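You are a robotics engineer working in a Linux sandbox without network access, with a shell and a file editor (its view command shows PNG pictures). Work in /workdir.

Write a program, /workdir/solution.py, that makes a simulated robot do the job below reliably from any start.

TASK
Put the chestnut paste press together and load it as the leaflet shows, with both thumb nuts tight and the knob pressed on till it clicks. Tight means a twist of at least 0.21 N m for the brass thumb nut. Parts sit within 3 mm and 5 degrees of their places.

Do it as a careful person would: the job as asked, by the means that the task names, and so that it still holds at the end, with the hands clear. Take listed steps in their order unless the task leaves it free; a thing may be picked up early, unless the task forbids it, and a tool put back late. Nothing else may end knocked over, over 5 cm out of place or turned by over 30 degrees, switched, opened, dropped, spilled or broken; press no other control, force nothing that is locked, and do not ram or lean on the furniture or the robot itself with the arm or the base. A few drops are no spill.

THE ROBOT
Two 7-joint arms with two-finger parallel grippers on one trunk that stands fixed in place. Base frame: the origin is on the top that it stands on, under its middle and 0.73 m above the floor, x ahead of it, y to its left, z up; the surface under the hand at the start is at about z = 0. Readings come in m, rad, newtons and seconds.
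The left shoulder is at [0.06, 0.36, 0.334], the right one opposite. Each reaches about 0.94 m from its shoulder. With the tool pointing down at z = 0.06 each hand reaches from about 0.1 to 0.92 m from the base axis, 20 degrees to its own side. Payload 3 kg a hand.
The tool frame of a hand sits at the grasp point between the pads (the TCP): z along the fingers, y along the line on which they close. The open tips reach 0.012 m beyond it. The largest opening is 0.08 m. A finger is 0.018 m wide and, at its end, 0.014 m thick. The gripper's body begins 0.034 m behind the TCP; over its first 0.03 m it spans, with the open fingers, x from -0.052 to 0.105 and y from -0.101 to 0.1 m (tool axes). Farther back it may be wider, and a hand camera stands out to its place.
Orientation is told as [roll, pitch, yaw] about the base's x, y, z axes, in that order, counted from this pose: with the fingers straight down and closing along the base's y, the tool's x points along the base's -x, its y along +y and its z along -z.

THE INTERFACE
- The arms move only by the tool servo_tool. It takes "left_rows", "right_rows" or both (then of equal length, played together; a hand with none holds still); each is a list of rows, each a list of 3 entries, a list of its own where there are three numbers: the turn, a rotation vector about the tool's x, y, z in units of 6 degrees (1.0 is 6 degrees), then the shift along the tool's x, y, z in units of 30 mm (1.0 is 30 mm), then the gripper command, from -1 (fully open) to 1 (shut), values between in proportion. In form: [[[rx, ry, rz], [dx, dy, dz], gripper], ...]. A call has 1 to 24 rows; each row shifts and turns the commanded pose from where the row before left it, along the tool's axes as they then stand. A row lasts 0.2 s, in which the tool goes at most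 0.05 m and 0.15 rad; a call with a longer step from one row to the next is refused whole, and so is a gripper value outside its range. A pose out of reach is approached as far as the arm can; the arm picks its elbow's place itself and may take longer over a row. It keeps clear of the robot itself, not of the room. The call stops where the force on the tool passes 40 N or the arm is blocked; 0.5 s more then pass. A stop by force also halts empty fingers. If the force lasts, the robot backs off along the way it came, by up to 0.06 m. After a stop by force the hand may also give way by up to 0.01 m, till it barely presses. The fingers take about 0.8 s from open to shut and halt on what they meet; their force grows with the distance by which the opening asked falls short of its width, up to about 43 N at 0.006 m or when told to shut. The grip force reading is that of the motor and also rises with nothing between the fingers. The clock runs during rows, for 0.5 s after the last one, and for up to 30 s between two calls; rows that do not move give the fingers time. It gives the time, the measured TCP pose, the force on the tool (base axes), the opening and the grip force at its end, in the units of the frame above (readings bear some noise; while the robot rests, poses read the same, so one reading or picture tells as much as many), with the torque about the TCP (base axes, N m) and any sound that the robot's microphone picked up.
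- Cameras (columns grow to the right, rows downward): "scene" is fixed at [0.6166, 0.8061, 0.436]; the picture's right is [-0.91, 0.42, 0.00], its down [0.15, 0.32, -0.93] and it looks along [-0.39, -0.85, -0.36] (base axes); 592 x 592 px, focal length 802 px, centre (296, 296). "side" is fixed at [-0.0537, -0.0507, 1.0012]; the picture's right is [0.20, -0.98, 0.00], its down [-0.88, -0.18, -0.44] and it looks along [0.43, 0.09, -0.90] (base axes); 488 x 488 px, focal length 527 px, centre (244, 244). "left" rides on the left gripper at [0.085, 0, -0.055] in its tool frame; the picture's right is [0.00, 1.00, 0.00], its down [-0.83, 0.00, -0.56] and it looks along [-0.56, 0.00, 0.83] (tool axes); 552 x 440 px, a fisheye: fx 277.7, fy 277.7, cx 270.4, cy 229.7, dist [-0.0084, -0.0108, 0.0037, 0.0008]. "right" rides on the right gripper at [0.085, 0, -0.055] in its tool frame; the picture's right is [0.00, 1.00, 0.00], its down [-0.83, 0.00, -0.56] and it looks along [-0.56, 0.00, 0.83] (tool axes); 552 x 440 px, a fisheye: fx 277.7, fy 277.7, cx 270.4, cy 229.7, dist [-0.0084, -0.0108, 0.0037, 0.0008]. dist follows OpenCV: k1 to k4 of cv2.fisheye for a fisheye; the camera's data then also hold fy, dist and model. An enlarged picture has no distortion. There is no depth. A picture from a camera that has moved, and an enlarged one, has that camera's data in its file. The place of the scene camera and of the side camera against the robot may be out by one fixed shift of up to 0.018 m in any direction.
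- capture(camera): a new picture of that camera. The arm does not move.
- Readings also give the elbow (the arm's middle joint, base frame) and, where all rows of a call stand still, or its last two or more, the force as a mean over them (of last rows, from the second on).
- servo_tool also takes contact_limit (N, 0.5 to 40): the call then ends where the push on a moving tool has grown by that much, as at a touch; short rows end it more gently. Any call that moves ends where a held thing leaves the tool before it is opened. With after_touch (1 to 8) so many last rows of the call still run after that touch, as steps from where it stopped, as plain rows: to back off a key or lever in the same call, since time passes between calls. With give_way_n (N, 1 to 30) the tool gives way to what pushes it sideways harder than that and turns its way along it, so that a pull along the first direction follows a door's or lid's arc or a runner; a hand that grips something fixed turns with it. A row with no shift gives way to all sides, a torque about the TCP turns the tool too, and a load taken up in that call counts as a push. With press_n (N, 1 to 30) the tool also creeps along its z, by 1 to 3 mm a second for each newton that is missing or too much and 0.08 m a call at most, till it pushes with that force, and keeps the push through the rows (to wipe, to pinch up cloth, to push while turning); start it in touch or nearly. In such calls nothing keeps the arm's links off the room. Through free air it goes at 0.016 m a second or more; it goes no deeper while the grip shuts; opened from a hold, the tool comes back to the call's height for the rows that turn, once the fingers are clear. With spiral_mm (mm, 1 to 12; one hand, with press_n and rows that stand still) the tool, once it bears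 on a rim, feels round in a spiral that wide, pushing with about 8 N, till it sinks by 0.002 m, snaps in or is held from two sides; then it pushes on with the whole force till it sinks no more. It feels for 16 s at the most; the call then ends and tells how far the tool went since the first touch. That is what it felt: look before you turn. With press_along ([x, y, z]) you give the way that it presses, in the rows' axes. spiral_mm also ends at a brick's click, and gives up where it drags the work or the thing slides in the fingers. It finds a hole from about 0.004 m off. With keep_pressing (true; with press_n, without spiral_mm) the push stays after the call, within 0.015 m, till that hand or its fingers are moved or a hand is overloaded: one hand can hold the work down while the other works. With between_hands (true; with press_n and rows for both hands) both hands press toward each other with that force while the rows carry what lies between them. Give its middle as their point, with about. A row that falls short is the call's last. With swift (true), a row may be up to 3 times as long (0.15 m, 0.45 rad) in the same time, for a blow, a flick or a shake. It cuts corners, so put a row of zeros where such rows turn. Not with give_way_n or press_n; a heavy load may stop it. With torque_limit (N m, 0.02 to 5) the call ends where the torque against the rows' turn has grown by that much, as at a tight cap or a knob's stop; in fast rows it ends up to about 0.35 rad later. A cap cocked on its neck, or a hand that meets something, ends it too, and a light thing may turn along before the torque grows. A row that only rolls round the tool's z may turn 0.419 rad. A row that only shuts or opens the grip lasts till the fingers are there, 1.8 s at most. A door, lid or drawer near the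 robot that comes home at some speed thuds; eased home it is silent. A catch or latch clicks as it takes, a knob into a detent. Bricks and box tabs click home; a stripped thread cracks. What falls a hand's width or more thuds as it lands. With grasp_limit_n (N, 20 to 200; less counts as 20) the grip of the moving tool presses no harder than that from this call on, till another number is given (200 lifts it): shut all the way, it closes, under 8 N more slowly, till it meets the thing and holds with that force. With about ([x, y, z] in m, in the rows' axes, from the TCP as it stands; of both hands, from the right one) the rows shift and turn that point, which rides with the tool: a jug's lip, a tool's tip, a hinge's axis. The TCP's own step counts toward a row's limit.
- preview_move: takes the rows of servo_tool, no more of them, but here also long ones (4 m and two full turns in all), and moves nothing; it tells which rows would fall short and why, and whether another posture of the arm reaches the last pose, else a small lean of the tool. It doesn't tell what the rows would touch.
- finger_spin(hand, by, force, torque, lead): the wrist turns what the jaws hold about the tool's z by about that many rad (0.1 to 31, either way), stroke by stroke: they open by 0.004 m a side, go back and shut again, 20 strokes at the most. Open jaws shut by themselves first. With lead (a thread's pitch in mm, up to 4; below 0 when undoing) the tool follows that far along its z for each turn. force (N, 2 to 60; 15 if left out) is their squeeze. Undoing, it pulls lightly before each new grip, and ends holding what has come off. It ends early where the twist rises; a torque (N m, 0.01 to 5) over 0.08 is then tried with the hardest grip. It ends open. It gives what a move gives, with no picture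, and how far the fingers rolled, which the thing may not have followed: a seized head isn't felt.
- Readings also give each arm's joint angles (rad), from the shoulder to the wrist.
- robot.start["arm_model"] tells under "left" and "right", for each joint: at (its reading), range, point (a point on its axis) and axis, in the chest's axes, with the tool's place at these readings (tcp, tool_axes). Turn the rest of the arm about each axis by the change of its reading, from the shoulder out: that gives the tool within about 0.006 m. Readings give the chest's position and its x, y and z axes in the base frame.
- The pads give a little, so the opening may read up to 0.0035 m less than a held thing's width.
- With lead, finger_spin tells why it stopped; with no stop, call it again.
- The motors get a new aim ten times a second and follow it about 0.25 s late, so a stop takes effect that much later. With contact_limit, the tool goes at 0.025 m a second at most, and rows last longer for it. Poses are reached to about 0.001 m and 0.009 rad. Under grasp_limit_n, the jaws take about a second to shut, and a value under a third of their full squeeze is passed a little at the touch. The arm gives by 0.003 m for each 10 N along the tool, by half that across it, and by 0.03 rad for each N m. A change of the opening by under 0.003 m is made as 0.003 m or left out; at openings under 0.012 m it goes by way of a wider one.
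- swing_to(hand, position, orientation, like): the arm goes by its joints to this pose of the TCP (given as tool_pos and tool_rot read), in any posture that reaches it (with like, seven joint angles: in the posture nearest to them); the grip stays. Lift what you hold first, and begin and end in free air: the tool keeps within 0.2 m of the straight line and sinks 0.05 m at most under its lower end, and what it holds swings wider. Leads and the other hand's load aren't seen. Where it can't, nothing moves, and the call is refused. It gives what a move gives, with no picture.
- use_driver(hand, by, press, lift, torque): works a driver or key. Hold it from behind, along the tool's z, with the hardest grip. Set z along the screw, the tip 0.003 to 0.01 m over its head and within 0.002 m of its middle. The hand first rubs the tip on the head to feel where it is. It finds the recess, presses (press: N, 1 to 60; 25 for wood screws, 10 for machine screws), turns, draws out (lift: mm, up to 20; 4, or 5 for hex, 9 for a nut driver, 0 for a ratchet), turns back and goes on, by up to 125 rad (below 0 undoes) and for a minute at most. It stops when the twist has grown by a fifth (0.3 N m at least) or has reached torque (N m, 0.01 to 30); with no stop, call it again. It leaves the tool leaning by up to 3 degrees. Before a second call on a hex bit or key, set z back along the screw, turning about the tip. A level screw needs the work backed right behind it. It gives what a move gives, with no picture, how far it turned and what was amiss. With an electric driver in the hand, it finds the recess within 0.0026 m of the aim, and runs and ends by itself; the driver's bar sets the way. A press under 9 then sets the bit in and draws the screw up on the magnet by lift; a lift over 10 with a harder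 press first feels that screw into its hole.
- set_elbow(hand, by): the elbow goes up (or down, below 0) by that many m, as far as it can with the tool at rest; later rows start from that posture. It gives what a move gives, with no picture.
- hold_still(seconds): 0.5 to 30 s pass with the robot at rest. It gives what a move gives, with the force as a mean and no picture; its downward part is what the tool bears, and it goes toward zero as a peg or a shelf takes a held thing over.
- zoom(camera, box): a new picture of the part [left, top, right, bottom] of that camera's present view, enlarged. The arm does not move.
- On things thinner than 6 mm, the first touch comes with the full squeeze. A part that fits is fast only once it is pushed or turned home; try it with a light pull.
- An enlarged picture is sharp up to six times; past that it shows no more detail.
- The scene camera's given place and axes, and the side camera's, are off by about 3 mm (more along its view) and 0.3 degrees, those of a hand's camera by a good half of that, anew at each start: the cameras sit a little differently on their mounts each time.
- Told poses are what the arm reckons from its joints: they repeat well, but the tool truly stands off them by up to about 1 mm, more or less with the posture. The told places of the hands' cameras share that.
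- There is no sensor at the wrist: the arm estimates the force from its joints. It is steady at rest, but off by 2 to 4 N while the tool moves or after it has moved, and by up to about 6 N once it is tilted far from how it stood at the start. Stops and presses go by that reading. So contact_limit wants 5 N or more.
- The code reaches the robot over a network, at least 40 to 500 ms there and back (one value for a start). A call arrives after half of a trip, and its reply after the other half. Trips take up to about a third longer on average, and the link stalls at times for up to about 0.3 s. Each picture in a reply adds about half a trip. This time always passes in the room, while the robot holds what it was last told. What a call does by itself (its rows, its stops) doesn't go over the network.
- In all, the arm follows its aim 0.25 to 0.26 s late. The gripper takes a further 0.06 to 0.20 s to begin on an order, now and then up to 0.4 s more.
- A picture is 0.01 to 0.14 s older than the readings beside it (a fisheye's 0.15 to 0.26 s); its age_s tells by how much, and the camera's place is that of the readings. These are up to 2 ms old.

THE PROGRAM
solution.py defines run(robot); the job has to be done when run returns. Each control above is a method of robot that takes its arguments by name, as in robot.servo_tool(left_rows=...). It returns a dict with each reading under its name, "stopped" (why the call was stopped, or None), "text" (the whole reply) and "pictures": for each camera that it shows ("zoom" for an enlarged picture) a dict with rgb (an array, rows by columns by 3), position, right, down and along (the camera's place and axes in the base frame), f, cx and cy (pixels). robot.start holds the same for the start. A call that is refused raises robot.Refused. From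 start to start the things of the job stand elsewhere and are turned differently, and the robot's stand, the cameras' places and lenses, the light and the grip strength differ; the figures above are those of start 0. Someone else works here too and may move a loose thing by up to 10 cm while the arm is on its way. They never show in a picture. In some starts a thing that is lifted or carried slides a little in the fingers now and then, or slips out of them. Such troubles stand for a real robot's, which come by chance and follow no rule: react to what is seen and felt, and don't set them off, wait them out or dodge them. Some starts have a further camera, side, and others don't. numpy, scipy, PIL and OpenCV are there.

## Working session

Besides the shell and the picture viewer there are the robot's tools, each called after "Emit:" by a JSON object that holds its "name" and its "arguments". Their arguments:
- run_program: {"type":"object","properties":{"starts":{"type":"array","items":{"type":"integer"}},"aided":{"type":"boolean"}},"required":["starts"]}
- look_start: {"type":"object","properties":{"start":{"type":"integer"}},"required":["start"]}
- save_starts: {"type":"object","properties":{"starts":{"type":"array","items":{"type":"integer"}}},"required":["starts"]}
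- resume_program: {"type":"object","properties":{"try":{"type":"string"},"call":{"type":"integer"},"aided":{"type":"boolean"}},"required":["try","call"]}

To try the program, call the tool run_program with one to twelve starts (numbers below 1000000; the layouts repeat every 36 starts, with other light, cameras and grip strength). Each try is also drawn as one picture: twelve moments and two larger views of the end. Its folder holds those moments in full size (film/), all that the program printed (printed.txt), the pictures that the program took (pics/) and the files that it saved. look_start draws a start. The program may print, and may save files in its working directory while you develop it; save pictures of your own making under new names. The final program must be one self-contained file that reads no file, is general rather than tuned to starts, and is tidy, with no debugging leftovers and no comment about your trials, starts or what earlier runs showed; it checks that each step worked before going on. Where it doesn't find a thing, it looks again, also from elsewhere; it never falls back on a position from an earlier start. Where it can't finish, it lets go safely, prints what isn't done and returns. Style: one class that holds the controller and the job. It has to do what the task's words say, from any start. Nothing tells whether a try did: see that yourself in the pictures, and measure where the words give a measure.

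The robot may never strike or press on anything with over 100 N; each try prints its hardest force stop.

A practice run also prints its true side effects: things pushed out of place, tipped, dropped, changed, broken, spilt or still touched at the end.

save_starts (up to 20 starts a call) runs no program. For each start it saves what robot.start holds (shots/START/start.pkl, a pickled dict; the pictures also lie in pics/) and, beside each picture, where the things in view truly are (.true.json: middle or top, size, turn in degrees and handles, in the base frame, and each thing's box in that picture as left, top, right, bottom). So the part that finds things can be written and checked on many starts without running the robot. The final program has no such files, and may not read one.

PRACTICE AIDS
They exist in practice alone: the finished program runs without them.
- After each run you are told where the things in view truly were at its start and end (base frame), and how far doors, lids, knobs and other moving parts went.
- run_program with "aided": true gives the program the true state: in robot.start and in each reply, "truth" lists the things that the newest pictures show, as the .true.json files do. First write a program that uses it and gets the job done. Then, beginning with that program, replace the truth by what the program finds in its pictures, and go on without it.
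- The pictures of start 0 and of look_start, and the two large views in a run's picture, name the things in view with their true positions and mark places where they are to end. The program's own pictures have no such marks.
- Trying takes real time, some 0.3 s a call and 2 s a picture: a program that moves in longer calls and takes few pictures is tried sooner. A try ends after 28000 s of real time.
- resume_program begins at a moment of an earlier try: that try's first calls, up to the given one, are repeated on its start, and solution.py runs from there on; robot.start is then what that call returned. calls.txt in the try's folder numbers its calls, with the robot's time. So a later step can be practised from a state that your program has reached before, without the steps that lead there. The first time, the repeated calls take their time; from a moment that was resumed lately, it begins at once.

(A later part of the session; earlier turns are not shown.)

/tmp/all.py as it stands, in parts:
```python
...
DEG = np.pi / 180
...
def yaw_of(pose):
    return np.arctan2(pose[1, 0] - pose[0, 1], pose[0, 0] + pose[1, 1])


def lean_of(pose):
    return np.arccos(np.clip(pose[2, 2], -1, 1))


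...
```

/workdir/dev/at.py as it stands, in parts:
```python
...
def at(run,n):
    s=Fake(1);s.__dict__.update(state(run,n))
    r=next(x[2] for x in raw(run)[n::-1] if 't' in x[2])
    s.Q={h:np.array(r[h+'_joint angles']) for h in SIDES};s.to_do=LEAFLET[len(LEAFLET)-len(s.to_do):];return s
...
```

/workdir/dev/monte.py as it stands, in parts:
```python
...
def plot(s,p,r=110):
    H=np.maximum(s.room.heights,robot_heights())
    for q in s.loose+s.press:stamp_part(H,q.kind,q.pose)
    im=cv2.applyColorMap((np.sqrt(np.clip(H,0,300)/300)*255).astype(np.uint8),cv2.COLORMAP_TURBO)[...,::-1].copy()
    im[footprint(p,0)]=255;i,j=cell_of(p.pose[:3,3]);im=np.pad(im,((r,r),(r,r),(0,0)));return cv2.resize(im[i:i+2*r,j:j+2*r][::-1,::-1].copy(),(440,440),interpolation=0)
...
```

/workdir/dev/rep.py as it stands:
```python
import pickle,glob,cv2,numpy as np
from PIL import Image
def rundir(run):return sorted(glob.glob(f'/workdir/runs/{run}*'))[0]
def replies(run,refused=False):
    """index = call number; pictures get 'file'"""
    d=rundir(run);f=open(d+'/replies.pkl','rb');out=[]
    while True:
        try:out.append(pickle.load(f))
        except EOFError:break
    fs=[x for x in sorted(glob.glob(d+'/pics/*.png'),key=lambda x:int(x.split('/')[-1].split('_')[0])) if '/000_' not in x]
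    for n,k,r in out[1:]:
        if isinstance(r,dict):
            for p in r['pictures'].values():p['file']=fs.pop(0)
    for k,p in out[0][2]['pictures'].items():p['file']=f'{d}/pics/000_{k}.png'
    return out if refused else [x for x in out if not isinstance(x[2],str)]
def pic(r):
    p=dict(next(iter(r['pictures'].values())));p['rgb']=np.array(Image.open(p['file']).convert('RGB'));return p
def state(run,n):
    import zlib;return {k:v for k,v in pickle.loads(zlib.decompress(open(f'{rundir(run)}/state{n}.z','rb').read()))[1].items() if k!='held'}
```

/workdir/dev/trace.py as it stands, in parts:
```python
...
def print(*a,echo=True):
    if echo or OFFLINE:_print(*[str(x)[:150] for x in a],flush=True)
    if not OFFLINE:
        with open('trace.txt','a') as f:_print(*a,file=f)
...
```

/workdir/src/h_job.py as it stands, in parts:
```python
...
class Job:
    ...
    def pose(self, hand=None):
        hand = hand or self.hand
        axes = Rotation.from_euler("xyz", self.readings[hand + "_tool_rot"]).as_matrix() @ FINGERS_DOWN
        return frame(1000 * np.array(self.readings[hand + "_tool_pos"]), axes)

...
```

```bash
cd /workdir; cat dev/build.sh
```

```text
#!/bin/bash
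cd /workdir
if [ "$1" = final ]; then cat src/*.py > solution.py; else cat src/*.py dev/trace.py > solution.py; fi
if [ -n "$2" ]; then python3 -c "
import base64,sys
s=open('solution.py').read();open('solution.py','w').write(s.replace('RESUME=None','RESUME=%r'%base64.b64encode(open('$2','rb').read())))"; fi
python3 -c "compile(open('solution.py').read(),'s','exec')"
```

```bash
cd /workdir; wc -l /tmp/m0.txt; grep -c FAIL /tmp/m0.txt; grep FAIL /tmp/m0.txt | tail -5; cat src/g_plan.py
```

```text
166 /tmp/m0.txt
10
FAIL 1110 055_52 shelf L0 [219. 303.] S no hand can bring it to its place 149s
FAIL 1116 047_18 bar L0 [303. 434.] S no hand can bring it to its place 75s
FAIL 1123 048_39 shelf L0 [109. 479.] S no hand can bring it to its place 113s
FAIL 1137 057_78 shelf L0 [149. 469.] S no hand can bring it to its place 77s
FAIL 1141 055_52 shelf L0 [180. 286.] S no hand can bring it to its place 175s


# ----------------------------------------------------------------------------------------------
# Planning
# ----------------------------------------------------------------------------------------------

TILTS = np.array([0, 12, -12, 24, -24, -30, 36, -36, 48, 54, 60]) * DEG
RELAY_COST = 7
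EASY_REACH = (300, 690)
DRAG_LEVER = 200
DRAG_GRIP = leaflet_step("sleeve", 70, ON_POSTS, 18, 16)
WAYPOINTS = [(-0.5, 2.5), (-0.05, 2.05), (-0.5, 1.5)]
FALLEN_TILTS = np.array([0, -12, 12, -24, 24, -30, -36, 36, 48, 60]) * DEG
CARRY_TILTS = np.array([0, -15, 15, -30, 30, 48]) * DEG
CARRY_COST = 45
TIPPING = 63 * DEG


def grasp_of(step, spot, tilt):
    """The tool's pose in the frame of the part that it holds."""
    axes = tool_axes(0, tilt)
    reach = 6 * abs(np.cos(tilt)) + 9 * abs(np.sin(tilt))
    height = step.tip + (reach if abs(tilt) < 130 * DEG else -reach)
    return frame((*spot, height) - (FINGER_TIP - 6) * axes[:, 2], axes)


def hold_on(step, lying, middle, axes, width):
    """A grip around some point of a fallen part, as deep as the table allows."""
    tool = frame(middle - 5 * axes[:, 2], axes)
    sag = max(2.5 - apply(tool, hand_skin(width)[len(HAND_SKIN):])[:, 2].min(), 0)
    return Record(step=leaflet_step(step.kind, step.seat, step.gates, width, SHAPES[step.kind].height),
                  grasp=inverse(lying) @ raised(tool, sag), picks={})


def drop_of(hold, rest):
    """How far above a pose on the table a part has to be let go, as the hand can't follow it down."""
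    return max(2.4 - apply(rest @ hold.grasp, hand_skin(hold.step.width + 8))[:, 2].min(), 0)


def turns_of(step, lean):
    """Ways to grip a fallen part and put it down turned towards upright."""
    form, ways = SHAPES[step.kind], []
    steady = np.arctan2(form.tubes[0, 2], form.height / 2)
    grips = HEAD_GRIPS[step.kind] if lean > UPSIDE_DOWN else SIDE_GRIPS[step.kind]
    for (height, width), tilt, side in product(grips, FALLEN_TILTS, (1, -1)):
        lying = resting(step.kind, -side * lean, 0)
        hold = hold_on(step, lying, apply(lying, (0, 0, height)), tool_axes(0, tilt), width)
        for left in {max(lean - turn * DEG, 0) for turn in (125, 105, 90, 75)}:
            rest = resting(step.kind, -side * left, 0)
            drop = drop_of(hold, rest)
            if drop < 20:
                cost = (12 * left + drop / 4) / steady + 3 * abs(tilt)
                ways.append(Record(hold=hold, rest=raised(rest, drop), cost=cost))
    return ways


def carries_of(step, lean):
    """Ways to carry a fallen part off as it lies. Jaws that come askew turn it as they shut."""
    form, lying, ways = SHAPES[step.kind], resting(step.kind, lean, 0), []
    surface = apply(lying, np.vstack([circle(radius, z) for _, _, radius, low, high in form.tubes
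                                      for z in np.linspace(low, high, int((high - low) / 4) + 2)]))
    heights = form.height * np.array([0.5, 0.12, 0.88] if form.height > 60 else [0.5])
    for height, skew, tilt in product(heights, range(0, 360, 90 if step.kind == "paste" else 30), CARRY_TILTS):
        tool = frame(apply(lying, (0, 0, height)), tool_axes(skew * DEG, tilt))
        along, across, _ = apply(inverse(tool), surface).T
        low, high = np.percentile(across[abs(along) < 11], (0, 100))
        if high - low < 70:
            hold = hold_on(step, lying, apply(tool, (0, (low + high) / 2, 0)), tool[:3, :3], round(high - low))
            hold.step.slack = hold.step.width - 4
            cost = CARRY_COST + 3 * abs(tilt) + 10 * abs(np.sin(2 * skew * DEG)) + abs(height - form.height / 2) / 10
            ways.append(Record(hold=hold, rest=lying, cost=cost))
    return ways


def tips_of(step, pose):
    """Ways to grip a slab that lies askew across its width, and to put it down so that it tips flat."""
    _, half_width, _, thickness = SHAPES[step.kind].slab
    roll, _, yaw = Rotation.from_matrix(pose[:3, :3]).as_euler("xyz")
    level = np.round(roll / np.pi) * np.pi
    rest, ways = resting(step.kind, level + np.clip(roll - level, -TIPPING, TIPPING), 0), []
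    width = round(2 * half_width * abs(np.cos(roll)) + thickness * abs(np.sin(roll)))
    height = half_width - 8 if width < 2 * thickness else 4 - half_width * abs(np.sin(roll))
    for at, higher, side, tilt in product((-64, -36, 36, 64), (0, 4), (0, np.pi), CARRY_TILTS):
        middle = apply(pose, (at, 0, thickness / 2)) + (0, 0, height + higher)
        hold = hold_on(step, pose, middle, tool_axes(yaw + side, tilt), width)
        hold.step.slack = width - 4
        cost = CARRY_COST + 3 * abs(tilt) + abs(at) / 10 + higher
        ways.append(Record(hold=hold, rest=raised(rest, drop_of(hold, rest)), cost=cost))
    return ways


def tilt_cost(tilt, at_press):
    """A hand that is tilted far sees badly how its load stands over the press."""
    return 12 * abs(tilt) + 55 * max(abs(tilt) - 12 * DEG, 0) * at_press


def fits_hand(kind, grasp):
    """Whether a part that is held in a grasp leaves the body of the hand free."""
    form, points = SHAPES[kind], apply(grasp, HAND_SKIN)
    within = (abs(points[:, :2]) < form.slab[:2]).all(1) if form.slab else norm(points[:, :2]) < form.radius
    return not (within & (abs(points[:, 2] - form.height / 2) < form.height / 2 + 3)).any()


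def grasp_on(part, grasp):
    """The tool's pose for a grasp of a part, leaving aside a slight lean of the part."""
    if lean_of(part.pose) > 4 * DEG:
        return part.pose @ grasp
    return frame(apply(part.pose, grasp[:3, 3]), spin(2, yaw_of(part.pose)) @ grasp[:3, :3])


def arm_is_clear(maps, hand, joints):
    """Whether forearm and wrist touch nothing, and the bulge at their side nothing in the room."""
    elbow, wrist, lower = limbs(hand, joints)
    spine = np.vstack([np.linspace(elbow, wrist, 9), apply(forward(hand, joints), [(0, 0, -207)])])
    bulge = wrist + FOREARM_BULGE * (1, SIDES[hand], 1) @ (lower @ spin(2, SIDES[hand] * joints[4])).T
    under = maps.arm[cell_of(bulge)]
    return ((maps.arm[cell_of(spine)] < spine[:, 2] - 62).all() and from_pole(spine).min() > 100
            and ((under < bulge[:, 2] - 58) | np.isin(under, IDLE_ARM_TOPS)).all())


def descent_to(maps, hand, tool, skin, crest):
    """The postures in which an arm goes down to a pose from the height crest, and their cost; None
    if it can't."""
    if clearance(maps, apply(tool, skin[::25])) < 2:
        return None
    points = apply(tool, skin)
    room, out = clearance(maps, points - (0, 0, 0.8)), way_out(maps.brink, points)
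    if room > 0 and out.any():
        room = min(room, clearance(maps, points + (0, 0, 55)), clearance(maps, points + out + (0, 0, 20)))
    if room < 2:
        return None
    line, worst = [None], norm(out) / 30
    for rise in np.linspace(0, max(crest - tool[2, 3], 30), 5):
        joints, strain = easiest_posture(hand, shifted(tool, out * (rise > 0) + (0, 0, rise)), line[-1])
        if joints is None or not arm_is_clear(maps, hand, joints):
            return None
        line.append(joints)
        worst = max(worst, strain)
    if not arm_is_clear(maps, hand, nearest_posture(hand, tool, line[-1])):
        return None
    return Record(hand=hand, tool=tool, low=line[1], high=line[-1], cost=worst + 20 / room)


def free_roll(maps, hand, joints, skin):
    """How far the tool can roll back and forth from a posture without touching anything."""
    pose, ends = forward(hand, joints), []
    for way in (-0.1, 0.1):
        roll = 0
        while (way * SIDES[hand] * (joints[6] + SIDES[hand] * roll - np.mean([JOINT_LOW[6], JOINT_HIGH[6]])) < 0.23
               and clearance(maps, apply(pose @ upright((0, 0, 0), roll + way), skin)) >= 4):
            roll += way
        ends.append(roll)
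    return ends


def swing_room(maps, hand, start, goal, skin):
    """The clearance of a swing between two postures, with some height to spare; -1 if the arm touches."""
    line = np.linspace(start, goal, 5 + int(abs(goal - start).max() / 0.08))
    if not all(arm_is_clear(maps, hand, joints) for joints in line[1:-1:2]):
        return -1
    return min(clearance(maps, apply(raised(forward(hand, joints), -25), skin)) for joints in line)


def stray(hand, start, goal):
    """How far the tool leaves the straight line in a swing."""
    path = np.array([forward(hand, joints)[:3, 3] for joints in np.linspace(start, goal, 9)])
    return norm(path - np.linspace(path[0], path[-1], 9)).max()


def route(maps, hand, start, goal, skin):
    """The shortest chain of swings to a posture that keeps clear of the room; empty if there is none.
    What is too close to something at the start only has to get no closer."""
    if swing_room(maps, hand, start, start, skin) < 0:
        points = apply(raised(forward(hand, start), -25), skin)
        skin = skin[[clearance(maps, point[None]) >= 6 for point in points]]
    stops = [start, goal] + [np.array([q1, q2, 0, q4, 0, np.pi - q2 - q4, q7])
                             for q1 in np.arange(-1.6, 1.3, 0.4) for q2, q4 in WAYPOINTS
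                             for q7 in np.linspace(start[6], goal[6], 3)]
    ends = min(swing_room(maps, hand, joints, joints, skin) for joints in (start, goal))
    for needed in np.unique(np.clip((30, 10, 4), 0, max(ends, 0)))[::-1]:
        queue, reached = [(0, 0, [0])], set()
        while queue:
            _, length, chain = heappop(queue)
            here = chain[-1]
            if here in reached or (here and swing_room(maps, hand, stops[chain[-2]], stops[here], skin) < needed):
                continue
            if here == 1:
                return [stops[index] for index in chain[1:]]
            reached.add(here)
            for index, joints in enumerate(stops):
                longer = length + 1 + norm(joints - stops[here])
                if index not in reached:
                    heappush(queue, (longer + norm(goal - joints) + (index != 1), longer, chain + [index]))
    return []


def dragged(base, at, way):
    """The poses that the base goes through as one of its posts is pulled along a straight way."""
    poses, count = [base], int(norm(way) / 10)
    for _ in range(count):
        shift = way @ poses[-1][:3, :3] / count
        poses.append(poses[-1] @ upright(shift + (at, 0, 0), np.sign(at) * shift[1] / DRAG_LEVER) @ frame((-at, 0, 0)))
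    return poses


def crampedness(base):
    """How far the posts stand from where a hand works with ease; past 1, hardly any can."""
    posts = apply(base, [(-POST, 0, 0), (POST, 0, 0)])
    spans = np.array([norm((posts - shoulder(hand))[:, :2]) for hand in SIDES])
    return np.maximum((EASY_REACH[0] - spans) / 25, (spans - EASY_REACH[1]) / 62).min(0).max(initial=0)


def free_places(kind, taken, tall):
    """Poses in which a part can stand on the table, well clear of the cells that are taken. Those
    come first that lie between the arms and away from the tall cells."""
    crowded = grown(taken, 12)
    places = lattice((150, 480, 0), 30) + (390, 0, 0)
    rank = norm((places - (400, 0, 0)) * (1.5, 1, 0)) - 2 * np.minimum(distances(tall)[cell_of(places)], 150)
    poses = [upright(place, yaw * DEG) for place in places[rank.argsort()]
             for yaw in (range(0, 180, 30) if SHAPES[kind].slab else [0])]
    a, b = SHAPES[kind].slab[:2] if SHAPES[kind].slab else [SHAPES[kind].radius + 10] * 2
    cover = box_skin((-a, a, -b, b, 0, 0), 8)
    return [pose for pose in poses if not crowded[cell_of(apply(pose, cover))].any()]
```

```bash
cd /workdir; cat dev/monte.py; python3 dev/story.py 060_start56 2>/dev/null | head -70
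```

```text
# planner-level Monte Carlo of fallen parts in real rooms
from at import *
import time,pickle,re,os
RUNS=[d.split('/')[-1] for d in sorted(glob.glob('/workdir/runs/04[6-9]*')+glob.glob('/workdir/runs/05[0578]*')) if os.path.exists(d+'/trace.txt')]
class Sim(Fake):
    def survey(s):s.lost=False;s.log.append('S')
    def free_hand(s):pass
    def grip(s,*a,**k):pass
    def use(s,hand,angle=PARKED[0]):s.Q[OTHER[hand]]=np.r_[angle,PARKED[1:]];s.hand=hand
    def hover(s,way):s.Q[s.hand]=way.high;return True
    def rise(s):pass
    def take(s,step,part,pick):
        s.room.bare|=footprint(part,20)&~s.room.holders&(s.room.heights<1)&~footprint(s.press[0],3);s.loose=[p for p in s.loose if p is not part];s.load=Record(part=part,step=step);s.found_again(part.kind)
    def fit_in(s,step,put):s.log.append('IN');return True
    def set_down(s,put):
        p=s.load.part;p.pose=put.stance;k=p.kind;l=lean_of(p.pose)
        if s.load.step not in LEAFLET:s.note_fall(p);s.lost=True
        if SHAPES[k].slab or l<np.arctan2(SHAPES[k].tubes[0,2],SHAPES[k].height/2):p.pose=upright(middle_of(k,p.pose)*(1,1,0),yaw_of(p.pose))
        elif min(abs(LOOKS[k].leans-l))>.05:p.pose=shifted(resting(k,min(LOOKS[k].leans[LOOKS[k].leans>.5],key=lambda x:abs(x-l)),1.),middle_of(k,p.pose)*(1,1,0))
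        s.loose.append(p);s.load=None;s.log.append(f'{k}>{lean_of(p.pose)/DEG:.0f}')
    def drag(s,plan):s.room.bare|=footprint(s.press[0],15)&(s.room.heights<1);s.press=moved_press(s.press,plan.end);s.lost=True;s.log.append('drag')
def case(seed):
    rng=np.random.default_rng(seed)
    while True:
        run=rng.choice(RUNS);k=rng.integers(14) if seed<1000 else rng.choice([1,1,7,9])
        S=sorted(int(f.split('state')[-1][:-2]) for f in glob.glob(rundir(run)+'/state*.z'));n=next((n for n in S if len(state(run,n)['to_do'])==14-k),None)
        if n:break
    s=at(run,n);s.__class__=Sim;s.log=[];s.shunned=[];s.fallen={};s.unseen=None;s.vague=set();s.doubts=[];kind=LEAFLET[k].kind
    p=next(p for p in s.loose if p.kind==kind);x0=p.pose[:3,3]*(1,1,0);way=(s.press[0].pose[:3,3]-x0)*(1,1,0)
    H=np.maximum(s.room.heights,robot_heights())
    for q in s.loose+s.press:
        if q is not p:stamp_part(H,q.kind,q.pose)
    while True:
        lean=0 if SHAPES[kind].slab else rng.choice([0,*LOOKS[kind].leans[LOOKS[kind].leans>.5]]) if kind not in('sleeve','piston') else LOOKS[kind].leans[0]
        p.pose=shifted(resting(kind,lean,rng.uniform(0,6.28)),x0+unit(way)*min(norm(way),300)*max(rng.uniform(-.5,1),0)+np.r_[rng.normal(0,50,2),0])
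        if not H[footprint(p,0)].any():break
    s.note_fall(p);s.lost=True;s.troubles=1
    return s,p,f'{seed} {run[:3]}_{run[9:]} {kind} L{lean/DEG:.0f} {p.pose[:2,3].round()}'
def plot(s,p,r=110):
    H=np.maximum(s.room.heights,robot_heights())
    for q in s.loose+s.press:stamp_part(H,q.kind,q.pose)
    im=cv2.applyColorMap((np.sqrt(np.clip(H,0,300)/300)*255).astype(np.uint8),cv2.COLORMAP_TURBO)[...,::-1].copy()
    im[footprint(p,0)]=255;i,j=cell_of(p.pose[:3,3]);im=np.pad(im,((r,r),(r,r),(0,0)));return cv2.resize(im[i:i+2*r,j:j+2*r][::-1,::-1].copy(),(440,440),interpolation=0)
def solve(s):
    while s.troubles<ATTEMPTS:
        try:
            if s.advance():return True
        except RuntimeError as e:s.log.append(str(e));return False
        s.troubles+=1 if s.lost else .5
if __name__=='__main__':
    for seed in eval(sys.argv[1]):
        s,p,tag=case(seed);t=time.time();ok=solve(s)
        print('ok  ' if ok else 'FAIL',tag,' '.join(s.log),'%.0fs'%(time.time()-t),flush=True)
== 060_start56
   die | 12.0 l0 | !REFUSED swing_to it found no way there; nothing moved
   bar | inf | #547 S (243,533):0.66 | inf | ROOM None | !no hand can bring it to its place | #604 S (242,533):0.70 | 23.6 l36 R | 3.0 r0
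```

```bash
cd /workdir; grep -n "def " src/h_job.py
```

```text
29:    def __init__(self, robot):
59:    def pose(self, hand=None):
64:    def opening(self, hand=None):
67:    def bearing(self):
71:    def joints(self, hand=None):
74:    def command(self, name, **arguments):
88:    def slackened(self):
91:    def grip_force(self):
98:    def note_fall(self, part):
102:    def check_load(self):
110:    def written(self, rows):
116:    def play(self, rows, **options):
120:    def rows_to(self, goal, pace):
126:    def glide(self, goal, pace, settle=False, **options):
136:    def lift(self, height, pace, **options):
139:    def grip(self, opening, **options):
143:    def skin(self):
148:    def maps(self, hand, angle=None, without=None):
157:    def swing(self, goal):
167:    def swing_straight(self, start, goal):
186:    def rise(self):
198:    def waits(self, hand, angle):
201:    def waiting_angle(self, hand, poses):
208:    def use(self, hand, angle=PARKED[0]):
222:    def view(self, picture):
227:    def zoom(self, middle, half):
233:    def look_at(self, points):
239:    def set_camera_right(self):
244:    def survey(self):
280:    def choose(self, views, kind, allowed):
285:        def trust(part):
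289:        def rank(part):
315:    def find_press(self, views):
326:    def find_parts(self, views):
343:    def sight_part(self, part):
353:    def sight_load(self, view=None, others=()):
372:    def sight_press(self, points, reach):
384:    def sight_seat(self, step):
401:    def seat_of(self, step, gate=-1):
408:    def blame(self, way):
413:    def best_descent(self, maps, hand, step, stances, grasp, gap, screw=False):
428:    def free_places(self, part, reserved=False):
435:    def plan(self, step, part, reserved=False):
444:        def descent(stop, hand, angle, spot, tilt):
449:        def leg(start, end):
477:    def plan_turn(self, step, part, reserved):
504:    def imagined(self, base, gone):
511:    def clearings(self, part):
517:    def tracks(self):
533:    def plan_drag(self, option):
551:    def plan_room(self, step, part, stuck):
572:    def before_sill(self, tool):
575:    def go_down(self, tool):
584:    def hover(self, way):
595:    def bring(self, put):
605:    def overlap(self, part, tool):
609:    def take(self, step, part, pick):
635:    def found_again(self, kind):
639:    def pinch(self, width):
650:    def drag(self, plan):
665:    def held(self):
668:    def underside(self):
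671:    def lower_to(self, height, pace, force):
676:    def let_go(self):
684:    def set_down(self, put):
696:    def held_seat(self, step, gate):
703:    def look_over_seat(self, step):
718:    def pass_gate(self, step, gate, nudges):
733:    def insert(self, step, put):
750:    def slide_home(self, step):
763:    def roll(self, angle, sink=0.0, pace=0.38, **options):
770:    def stroke(self, step, height, angle, pace, torque):
787:    def screw_down(self, step, thread):
806:    def press_home(self, step):
824:    def inspect(self, step):
833:    def accept(self, step, part):
843:    def search_seat(self, step):
857:    def carry_out(self, step):
894:    def fit_in(self, step, put):
911:    def free_hand(self):
921:    def get_ready(self):
928:    def attempt(self, action, subject):
940:    def advance(self):
947:    def run(self):
961:def run(robot):
```

```bash
cd /workdir; ls runs/060_start56 | head -40; cat runs/060_start56/printed.txt | tail -20 | cut -c1-200; cat dev/at.py
```

```text
calls.txt
film
film.png
pics
printed.txt
replies.pkl
solution.py
state1066.z
state136.z
state178.z
state221.z
state269.z
state309.z
state349.z
state36.z
state397.z
state41.z
state434.z
state45.z
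state477.z
state518.z
state547.z
state604.z
state645.z
state693.z
state736.z
state863.z
state89.z
state908.z
trace.txt
bar: no hand can bring it to its place
import sys;sys.path.insert(0,'/workdir/dev')
from plantest2 import *
from rep import state,rundir
import pickle
def raw(run):
    f=open(rundir(run)+'/replies.pkl','rb');R=[]
    while True:
        try:R.append(pickle.load(f))
        except EOFError:break
    return [x for x in R if not isinstance(x[2],str)]
def at(run,n):
    s=Fake(1);s.__dict__.update(state(run,n))
    r=next(x[2] for x in raw(run)[n::-1] if 't' in x[2])
    s.Q={h:np.array(r[h+'_joint angles']) for h in SIDES};s.to_do=LEAFLET[len(LEAFLET)-len(s.to_do):];return s
def resurvey(run,n):
    """views of the survey that ended at call n, with the present code"""
    from rep import replies,pic
    s=at(run,n);R=replies(run);wide=[];close=[]
    for i in range(n,0,-1):
        if R[i][0]=='capture':
            s.hand=R[i][1]['camera'];s.w=80
            for L,j in((wide,i),(close,i+1)):p=pic(R[j][2]);v=s.view(p);v.raw=p['rgb'];L.append(v)
            if len(wide)==6:break
    return s,wide,close
def shot(run,n,s=None):
    """view of call n"""
    from rep import replies,pic
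    R=replies(run)
    if s is None:s=at(run,max(k for k in (int(f.split('state')[-1][:-2]) for f in glob.glob(rundir(run)+'/state*.z')) if k<=n))
    s.hand=R[n][1]['camera'];s.w=1000*next(x[2][s.hand+'_opening'] for x in R[n::-1] if s.hand+'_opening' in x[2]);p=pic(R[n][2]);v=s.view(p);v.raw=p['rgb'];return s,v
```

```bash
cd /workdir; sed -n 408,572p src/h_job.py; sed -n 857,962p src/h_job.py
```

```text
    def blame(self, way):
        """What a descent costs more because ones like it have led to trouble."""
        return sum(weight * (1 if norm(turn_between(bad.tool, way.tool)) < 0.5 else 0.2) for bad, weight in self.shunned
                   if bad.hand == way.hand and norm(bad.tool[:3, 3] - way.tool[:3, 3]) < 30)

    def best_descent(self, maps, hand, step, stances, grasp, gap, screw=False):
        """The cheapest descent that brings a grasp, with a gap to open by, to one of a part's stances."""
        skin, found = hand_skin(step.width + gap), []
        for stance in stances if fits_hand(step.kind, grasp) else []:
            way = descent_to(maps, hand, stance @ grasp, skin, TALLEST + step.tip)
            if way and self.blame(way) < 2 * REFUSED:
                way.stances, way.stance, way.grasp = stances, stance, grasp
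                way.cost += self.blame(way)
                found.append(way)
        if screw:
            found = sorted(found, key=lambda way: way.cost)[:8]
            for way in found:
                way.cost += 8 / (np.ptp(free_roll(maps, hand, way.low, skin)) + 0.01) - 1.6
        return min(found, key=lambda way: way.cost, default=None)

    def free_places(self, part, reserved=False):
        taken = ~self.room.bare | reserved
        for other in self.loose + self.press:
            if other is not part:
                taken |= footprint(other, 4)
        return free_places(part.kind, taken, (self.room.heights > 50) | footprint(self.press[0], 0))

    def plan(self, step, part, reserved=False):
        """How to take a part and where to bring it: to the press, or else to a place on the table
        from which it can get there. Given reserved cells, it is only to be taken off them."""
        if lean_of(part.pose) > FALLEN:
            return self.plan_turn(step, part, reserved)
        maps = lru_cache(None)(lambda hand, angle: self.maps(hand, angle, part))
        stops = [part.pose, raised(self.seat_of(step), step.short)]

        @lru_cache(None)
        def descent(stop, hand, angle, spot, tilt):
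            return self.best_descent(maps(hand, angle), hand, step, alike(step.kind, stops[stop]),
                                     grasp_of(step, spot, tilt), 8 if stop == 1 else 12,
                                     stop == 1 and step.kind == "nut")

        def leg(start, end):
            best = Record(cost=np.inf)
            tilts = TILTS[:1] if end == 1 and step.kind == "nut" else TILTS
            for tilt, hand, spot in product(tilts, SIDES, step.spots):
                angle = self.waiting_angle(OTHER[hand], [stops[stop] for stop in (start, end) if stop < 2])
                cost = tilt_cost(tilt, end == 1) + 0.6 * (hand != self.hand)
                ways = {}
                for stop in sorted((start, end)):
                    ways[stop] = cost < best.cost - 0.6 and descent(stop, hand, angle, spot, tilt)
                    cost += ways[stop].cost if ways[stop] else np.inf
                if cost < best.cost:
                    best = Record(cost=cost, part=part, step=step, angle=angle, pick=ways[start], put=ways[end],
                                  final=end == 1)
            return best

        aside = np.any(reserved)
        best = Record(cost=np.inf) if aside else leg(0, 1)
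        if best.cost > 12:
            for place in self.free_places(part, reserved)[slice(90) if SHAPES[part.kind].slab else slice(0, 48, 4)]:
                stops.append(place)
                first = leg(0, len(stops) - 1)
                if first.cost + RELAY_COST < best.cost:
                    first.cost += RELAY_COST + (0 if aside else leg(len(stops) - 1, 1).cost)
                    best = min(best, first, key=lambda plan: plan.cost)
        if best.cost > CARRY_COST and SHAPES[part.kind].slab and part.kind in self.fallen:
            best = min(best, self.plan_turn(step, part, reserved), key=lambda plan: plan.cost)
        return best

    def plan_turn(self, step, part, reserved):
        """How to take a fallen part and put it down turned towards upright, or else at a better place."""
        angles = {hand: self.waiting_angle(OTHER[hand], [part.pose]) for hand in SIDES}
        maps = {hand: self.maps(hand, angles[hand], part) for hand in SIDES}
        free, best = self.free_places(part, reserved), Record(cost=np.inf)
        if SHAPES[part.kind].slab:
            places = [pose for place in free[:140:7] for pose in alike(part.kind, place)]
            turns = tips_of(step, part.pose)
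        else:
            places = [pose for place in free[:48:8] for pose in alike(part.kind, place)[::3]]
            turns = turns_of(step, lean_of(part.pose)) + carries_of(step, lean_of(part.pose))
        for turn, hand in product(sorted(turns, key=lambda turn: turn.cost), SIDES):
            if turn.cost + 2 > best.cost:
                break
            hold = turn.hold
            if hand not in hold.picks:
                hold.picks[hand] = self.best_descent(maps[hand], hand, hold.step, alike(step.kind, part.pose),
                                                     hold.grasp, 12)
            pick = hold.picks[hand]
            if pick and turn.cost + pick.cost < best.cost:
                put = self.best_descent(maps[hand], hand, hold.step, [place @ turn.rest for place in places],
                                        hold.grasp, 8)
                if put and turn.cost + pick.cost + put.cost < best.cost:
                    best = Record(cost=turn.cost + pick.cost + put.cost, part=part, step=hold.step, angle=angles[hand],
                                  pick=pick, put=put, final=False)
        return best

    def imagined(self, base, gone):
        """The job as it would stand with the base in another pose and some loose parts gone."""
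        job = copy(self)
        job.press = moved_press(self.press, base)
        job.loose = [part for part in self.loose if all(part is not other for other in gone)]
        return job

    def clearings(self, part):
        """Ways to make room around a part by putting its neighbours aside."""
        near = sorted(self.loose, key=lambda other: norm(other.pose[:2, 3] - part.pose[:2, 3]))[1:4]
        return [Record(poses=[self.press[0].pose], gone=gone, reserved=footprint(part, 130), cost=2 * len(gone))
                for gone in [[other] for other in near] + [near] * (len(near) > 1)]

    def tracks(self):
        """Ways to make room by dragging the press, once the parts on its track are put aside."""
        base, around, options = self.press[0].pose, ~footprint(self.press[0], 14), []
        spots = [footprint(other, 8) & around for other in self.loose]
        fixed = ~self.room.bare & ~np.any([footprint(other, 20) for other in self.loose + self.press], 0)
        fixed |= (self.room.heights > 8) | (robot_heights() > 0) & around
        for at, way in product((-POST, POST), np.vstack([circle(length, count=16) for length in (60, 100, 140, 190)])):
            poses, track = dragged(base, at, way), np.zeros(MAP_SIZE, np.float32)
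            for pose in poses:
                stamp(track, bounds(Record(kind="base", pose=pose), 6), 1)
            if crampedness(poses[-1]) < 0.8 and not (fixed & (track > 0)).any():
                gone = [other for other, spot in zip(self.loose, spots) if track[spot].any()]
                options.append(Record(poses=poses, gone=gone, reserved=grown(track > 0, 50), at=at, way=way,
                                      cost=3 + norm(way) / 50 + 2 * len(gone) + 6 * crampedness(poses[-1])))
        return options

    def plan_drag(self, option):
        """How to grip a post low down, so that the hand has room all along its track."""
        post, found = upright(apply(option.poses[0], (option.at, 0, DRAG_GRIP.seat))), []
        for hand in SIDES:
            angle = self.waiting_angle(OTHER[hand], [post, shifted(post, option.way)])
            maps = {share: self.imagined(option.poses[round(share * (len(option.poses) - 1))], option.gone)
                    .maps(hand, angle) for share in (0, 0.33, 0.67, 1)}
            for stance, tilt in product(alike("sleeve", post), (-60, 72, 84)):
                tool, ways = stance @ grasp_of(DRAG_GRIP, (0, 0), tilt * DEG) @ frame((0, 0, 7)), []
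                for share in maps:
                    ways.append(all(ways) and descent_to(maps[share], hand, shifted(tool, share * option.way),
                                                         hand_skin(DRAG_OPENING), TALLEST))
                if all(ways):
                    pull = max(0.2 - unit(option.way) @ tool[:3, 2], 0)
                    found.append(Record(cost=max(way.cost for way in ways) + 15 * pull + self.blame(ways[0]), part=None,
                                        angle=angle, pick=ways[0], way=option.way, end=option.poses[-1]))
        return min(found, key=lambda plan: plan.cost, default=Record(cost=np.inf))

    def plan_room(self, step, part, stuck):
        """The next thing to do in the best way to make room for a part, which may be stuck where it is;
        None if nothing helps."""
        steps, best, least = {step.kind: step for step in LEAFLET}, None, np.inf
        for option in sorted(self.tracks() + (self.clearings(part) if stuck else []), key=lambda option: option.cost):
            if option.cost + 2 > least:
                break
            if stuck and any(other is part for other in option.gone):
                continue
            plans = [self.plan_drag(option)] if len(option.poses) > 1 else []
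            later = self.imagined(option.poses[-1], option.gone).plan(step, part)
            cost = option.cost + sum(plan.cost for plan in [later, *plans]) / 5
            if cost < least:
                asides = [self.plan(steps[other.kind], other, option.reserved) for other in option.gone]
                first = min(asides or plans, key=lambda plan: plan.cost)
                if first.cost < np.inf:
                    best, least = first, cost
        return best

    # Handling

    def before_sill(self, tool):
    def carry_out(self, step):
        """Takes a step's part one leg further; tells whether it is in its place then."""
        parts = [part for part in self.loose if part.kind == step.kind]
        missing = len(parts) < sum(other.kind == step.kind for other in self.to_do)
        if missing or self.unseen or step.kind in self.vague & self.fallen.keys():
            part = self.search_seat(step) or (self.unseen if missing or self.doubts else None)
            if part and step.kind == "nut":
                self.loose.append(part)
            elif part and self.accept(step, part):
                return True
            parts = [part] if part else parts
        plan = min((self.plan(step, part) for part in parts), key=lambda plan: plan.cost, default=None)
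        if not plan:
            raise RuntimeError("it is not to be seen")
        stuck = plan.cost == np.inf
        if stuck and not self.fresh:
            self.lost = True
            return False
        if stuck or crampedness(self.press[0].pose) > 1:
            plan = self.plan_room(step, parts[0], stuck) or plan
        if plan.cost == np.inf:
            self.troubles += 2
            raise RuntimeError("no hand can bring it to its place")
        self.use(plan.pick.hand, plan.angle)
        self.grip(plan.step.width + 12 if plan.part else DRAG_OPENING)
        if not self.hover(plan.pick):
            return False
        if not plan.part:
            self.drag(plan)
            return False
        self.take(plan.step, plan.part, plan.pick)
        if plan.final:
            return self.fit_in(step, plan.put)
        self.rise()
        self.set_down(plan.put)
        return False

    def fit_in(self, step, put):
        """Fits the load into the press; tells whether it is in its place then."""
        self.clicked = False
        on_post = step.kind == "nut" and norm(self.load.part.pose[:3, 3] - self.seat_of(step)[:3, 3]) < 12
        if not on_post:
            self.rise()
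            self.insert(step, put)
        if step.kind == "nut":
            self.screw_down(step, 0 if on_post else THREAD)
        self.let_go()
        self.lift(45, 15, settle=True)
        part, assumed = self.inspect(step), seated(step, self.press[0].pose)
        if part or self.clicked:
            return self.accept(step, assumed if self.clicked else part)
        self.unseen, self.way = None if step.kind == "knob" else assumed, None
        raise RuntimeError("it is not to be seen in its place")

    def free_hand(self):
        """After a trouble: lifts the hand clear and puts what it still holds on the table."""
        if not self.load:
            self.grip(self.opening() + 8)
        self.rise()
        if self.load:
            load, maps = self.load, self.maps(self.hand)
            stances = [stance for place in self.free_places(load.part)[:40] for stance in alike(load.part.kind, place)]
            self.set_down(self.best_descent(maps, self.hand, load.step, stances, load.grasp, 12) or load.pick)

    def get_ready(self):
        """Lifts both hands from where they start and parks the one that looks second."""
        for self.hand in SIDES:
            tool = self.pose()
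            self.glide(frame((min(tool[0, 3], 480), tool[1, 3], 400), tool[:3, :3]), 30)
        self.use("left")

    def attempt(self, action, subject):
        """Does something and returns what it gives; after a trouble, tells of it and returns None."""
        try:
            return action()
        except Exception as trouble:
            print(f"{subject}: {trouble}")
            self.lost = True
            self.shunned += [(self.way, TROUBLED)] if self.way else []
            return None
        finally:
            self.way = None

    def advance(self):
        self.fresh = self.lost
        if self.lost:
            self.free_hand()
            self.survey()
        return self.carry_out(self.to_do[0])

    def run(self):
        self.attempt(self.get_ready, "start")
        while self.to_do and self.troubles < ATTEMPTS:
            if self.attempt(self.advance, self.to_do[0].kind):
                self.to_do.pop(0)
                self.troubles = 0
            else:
                self.troubles += 1 if self.lost else 0.5
        if self.to_do:
            self.attempt(self.free_hand, "end")
            print("Not done: " + ", ".join(step.kind for step in self.to_do))
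        self.attempt(lambda: self.use(OTHER[self.hand]), "end")


def run(robot):
    Job(robot).run()
```

```bash
cd /workdir; cat dev/py; dev/py <<'EOF'
from monte import *
ims=[]
for n in (518,547,604):
    s=at('060_start56',n)
    p=next(p for p in s.loose if p.kind=='bar')
    print(n,p.pose[:3,3].round(1),yaw_of(p.pose)/DEG,lean_of(p.pose)/DEG,s.to_do[0].kind,s.press[0].pose[:3,3].round())
    ims.append(plot(s,p,70))
cv2.imwrite('/workdir/pics/a.png',np.hstack(ims)[...,::-1])
EOF
```

```text
#!/bin/bash
# dev/py <<EOF ... EOF : run a snippet with dev on the path
cd /workdir/dev; f=$(mktemp /tmp/snipXXXX.py); (echo "import sys;sys.path.insert(0,'/workdir/dev')"; cat) > $f; OMP_NUM_THREADS=1 OPENBLAS_NUM_THREADS=1 python3 $f "$@"; rm $f
518 [242. 533.  15.] 0.26125639049309995 8.537736462515939e-07 bar [285. 209.   0.]
547 [242.6 533.4  15. ] 0.2505299215074881 0.0 bar [285. 212.   0.]
604 [242.2 532.9  15. ] 0.35096050430929526 0.0 bar [286. 212.   0.]
```

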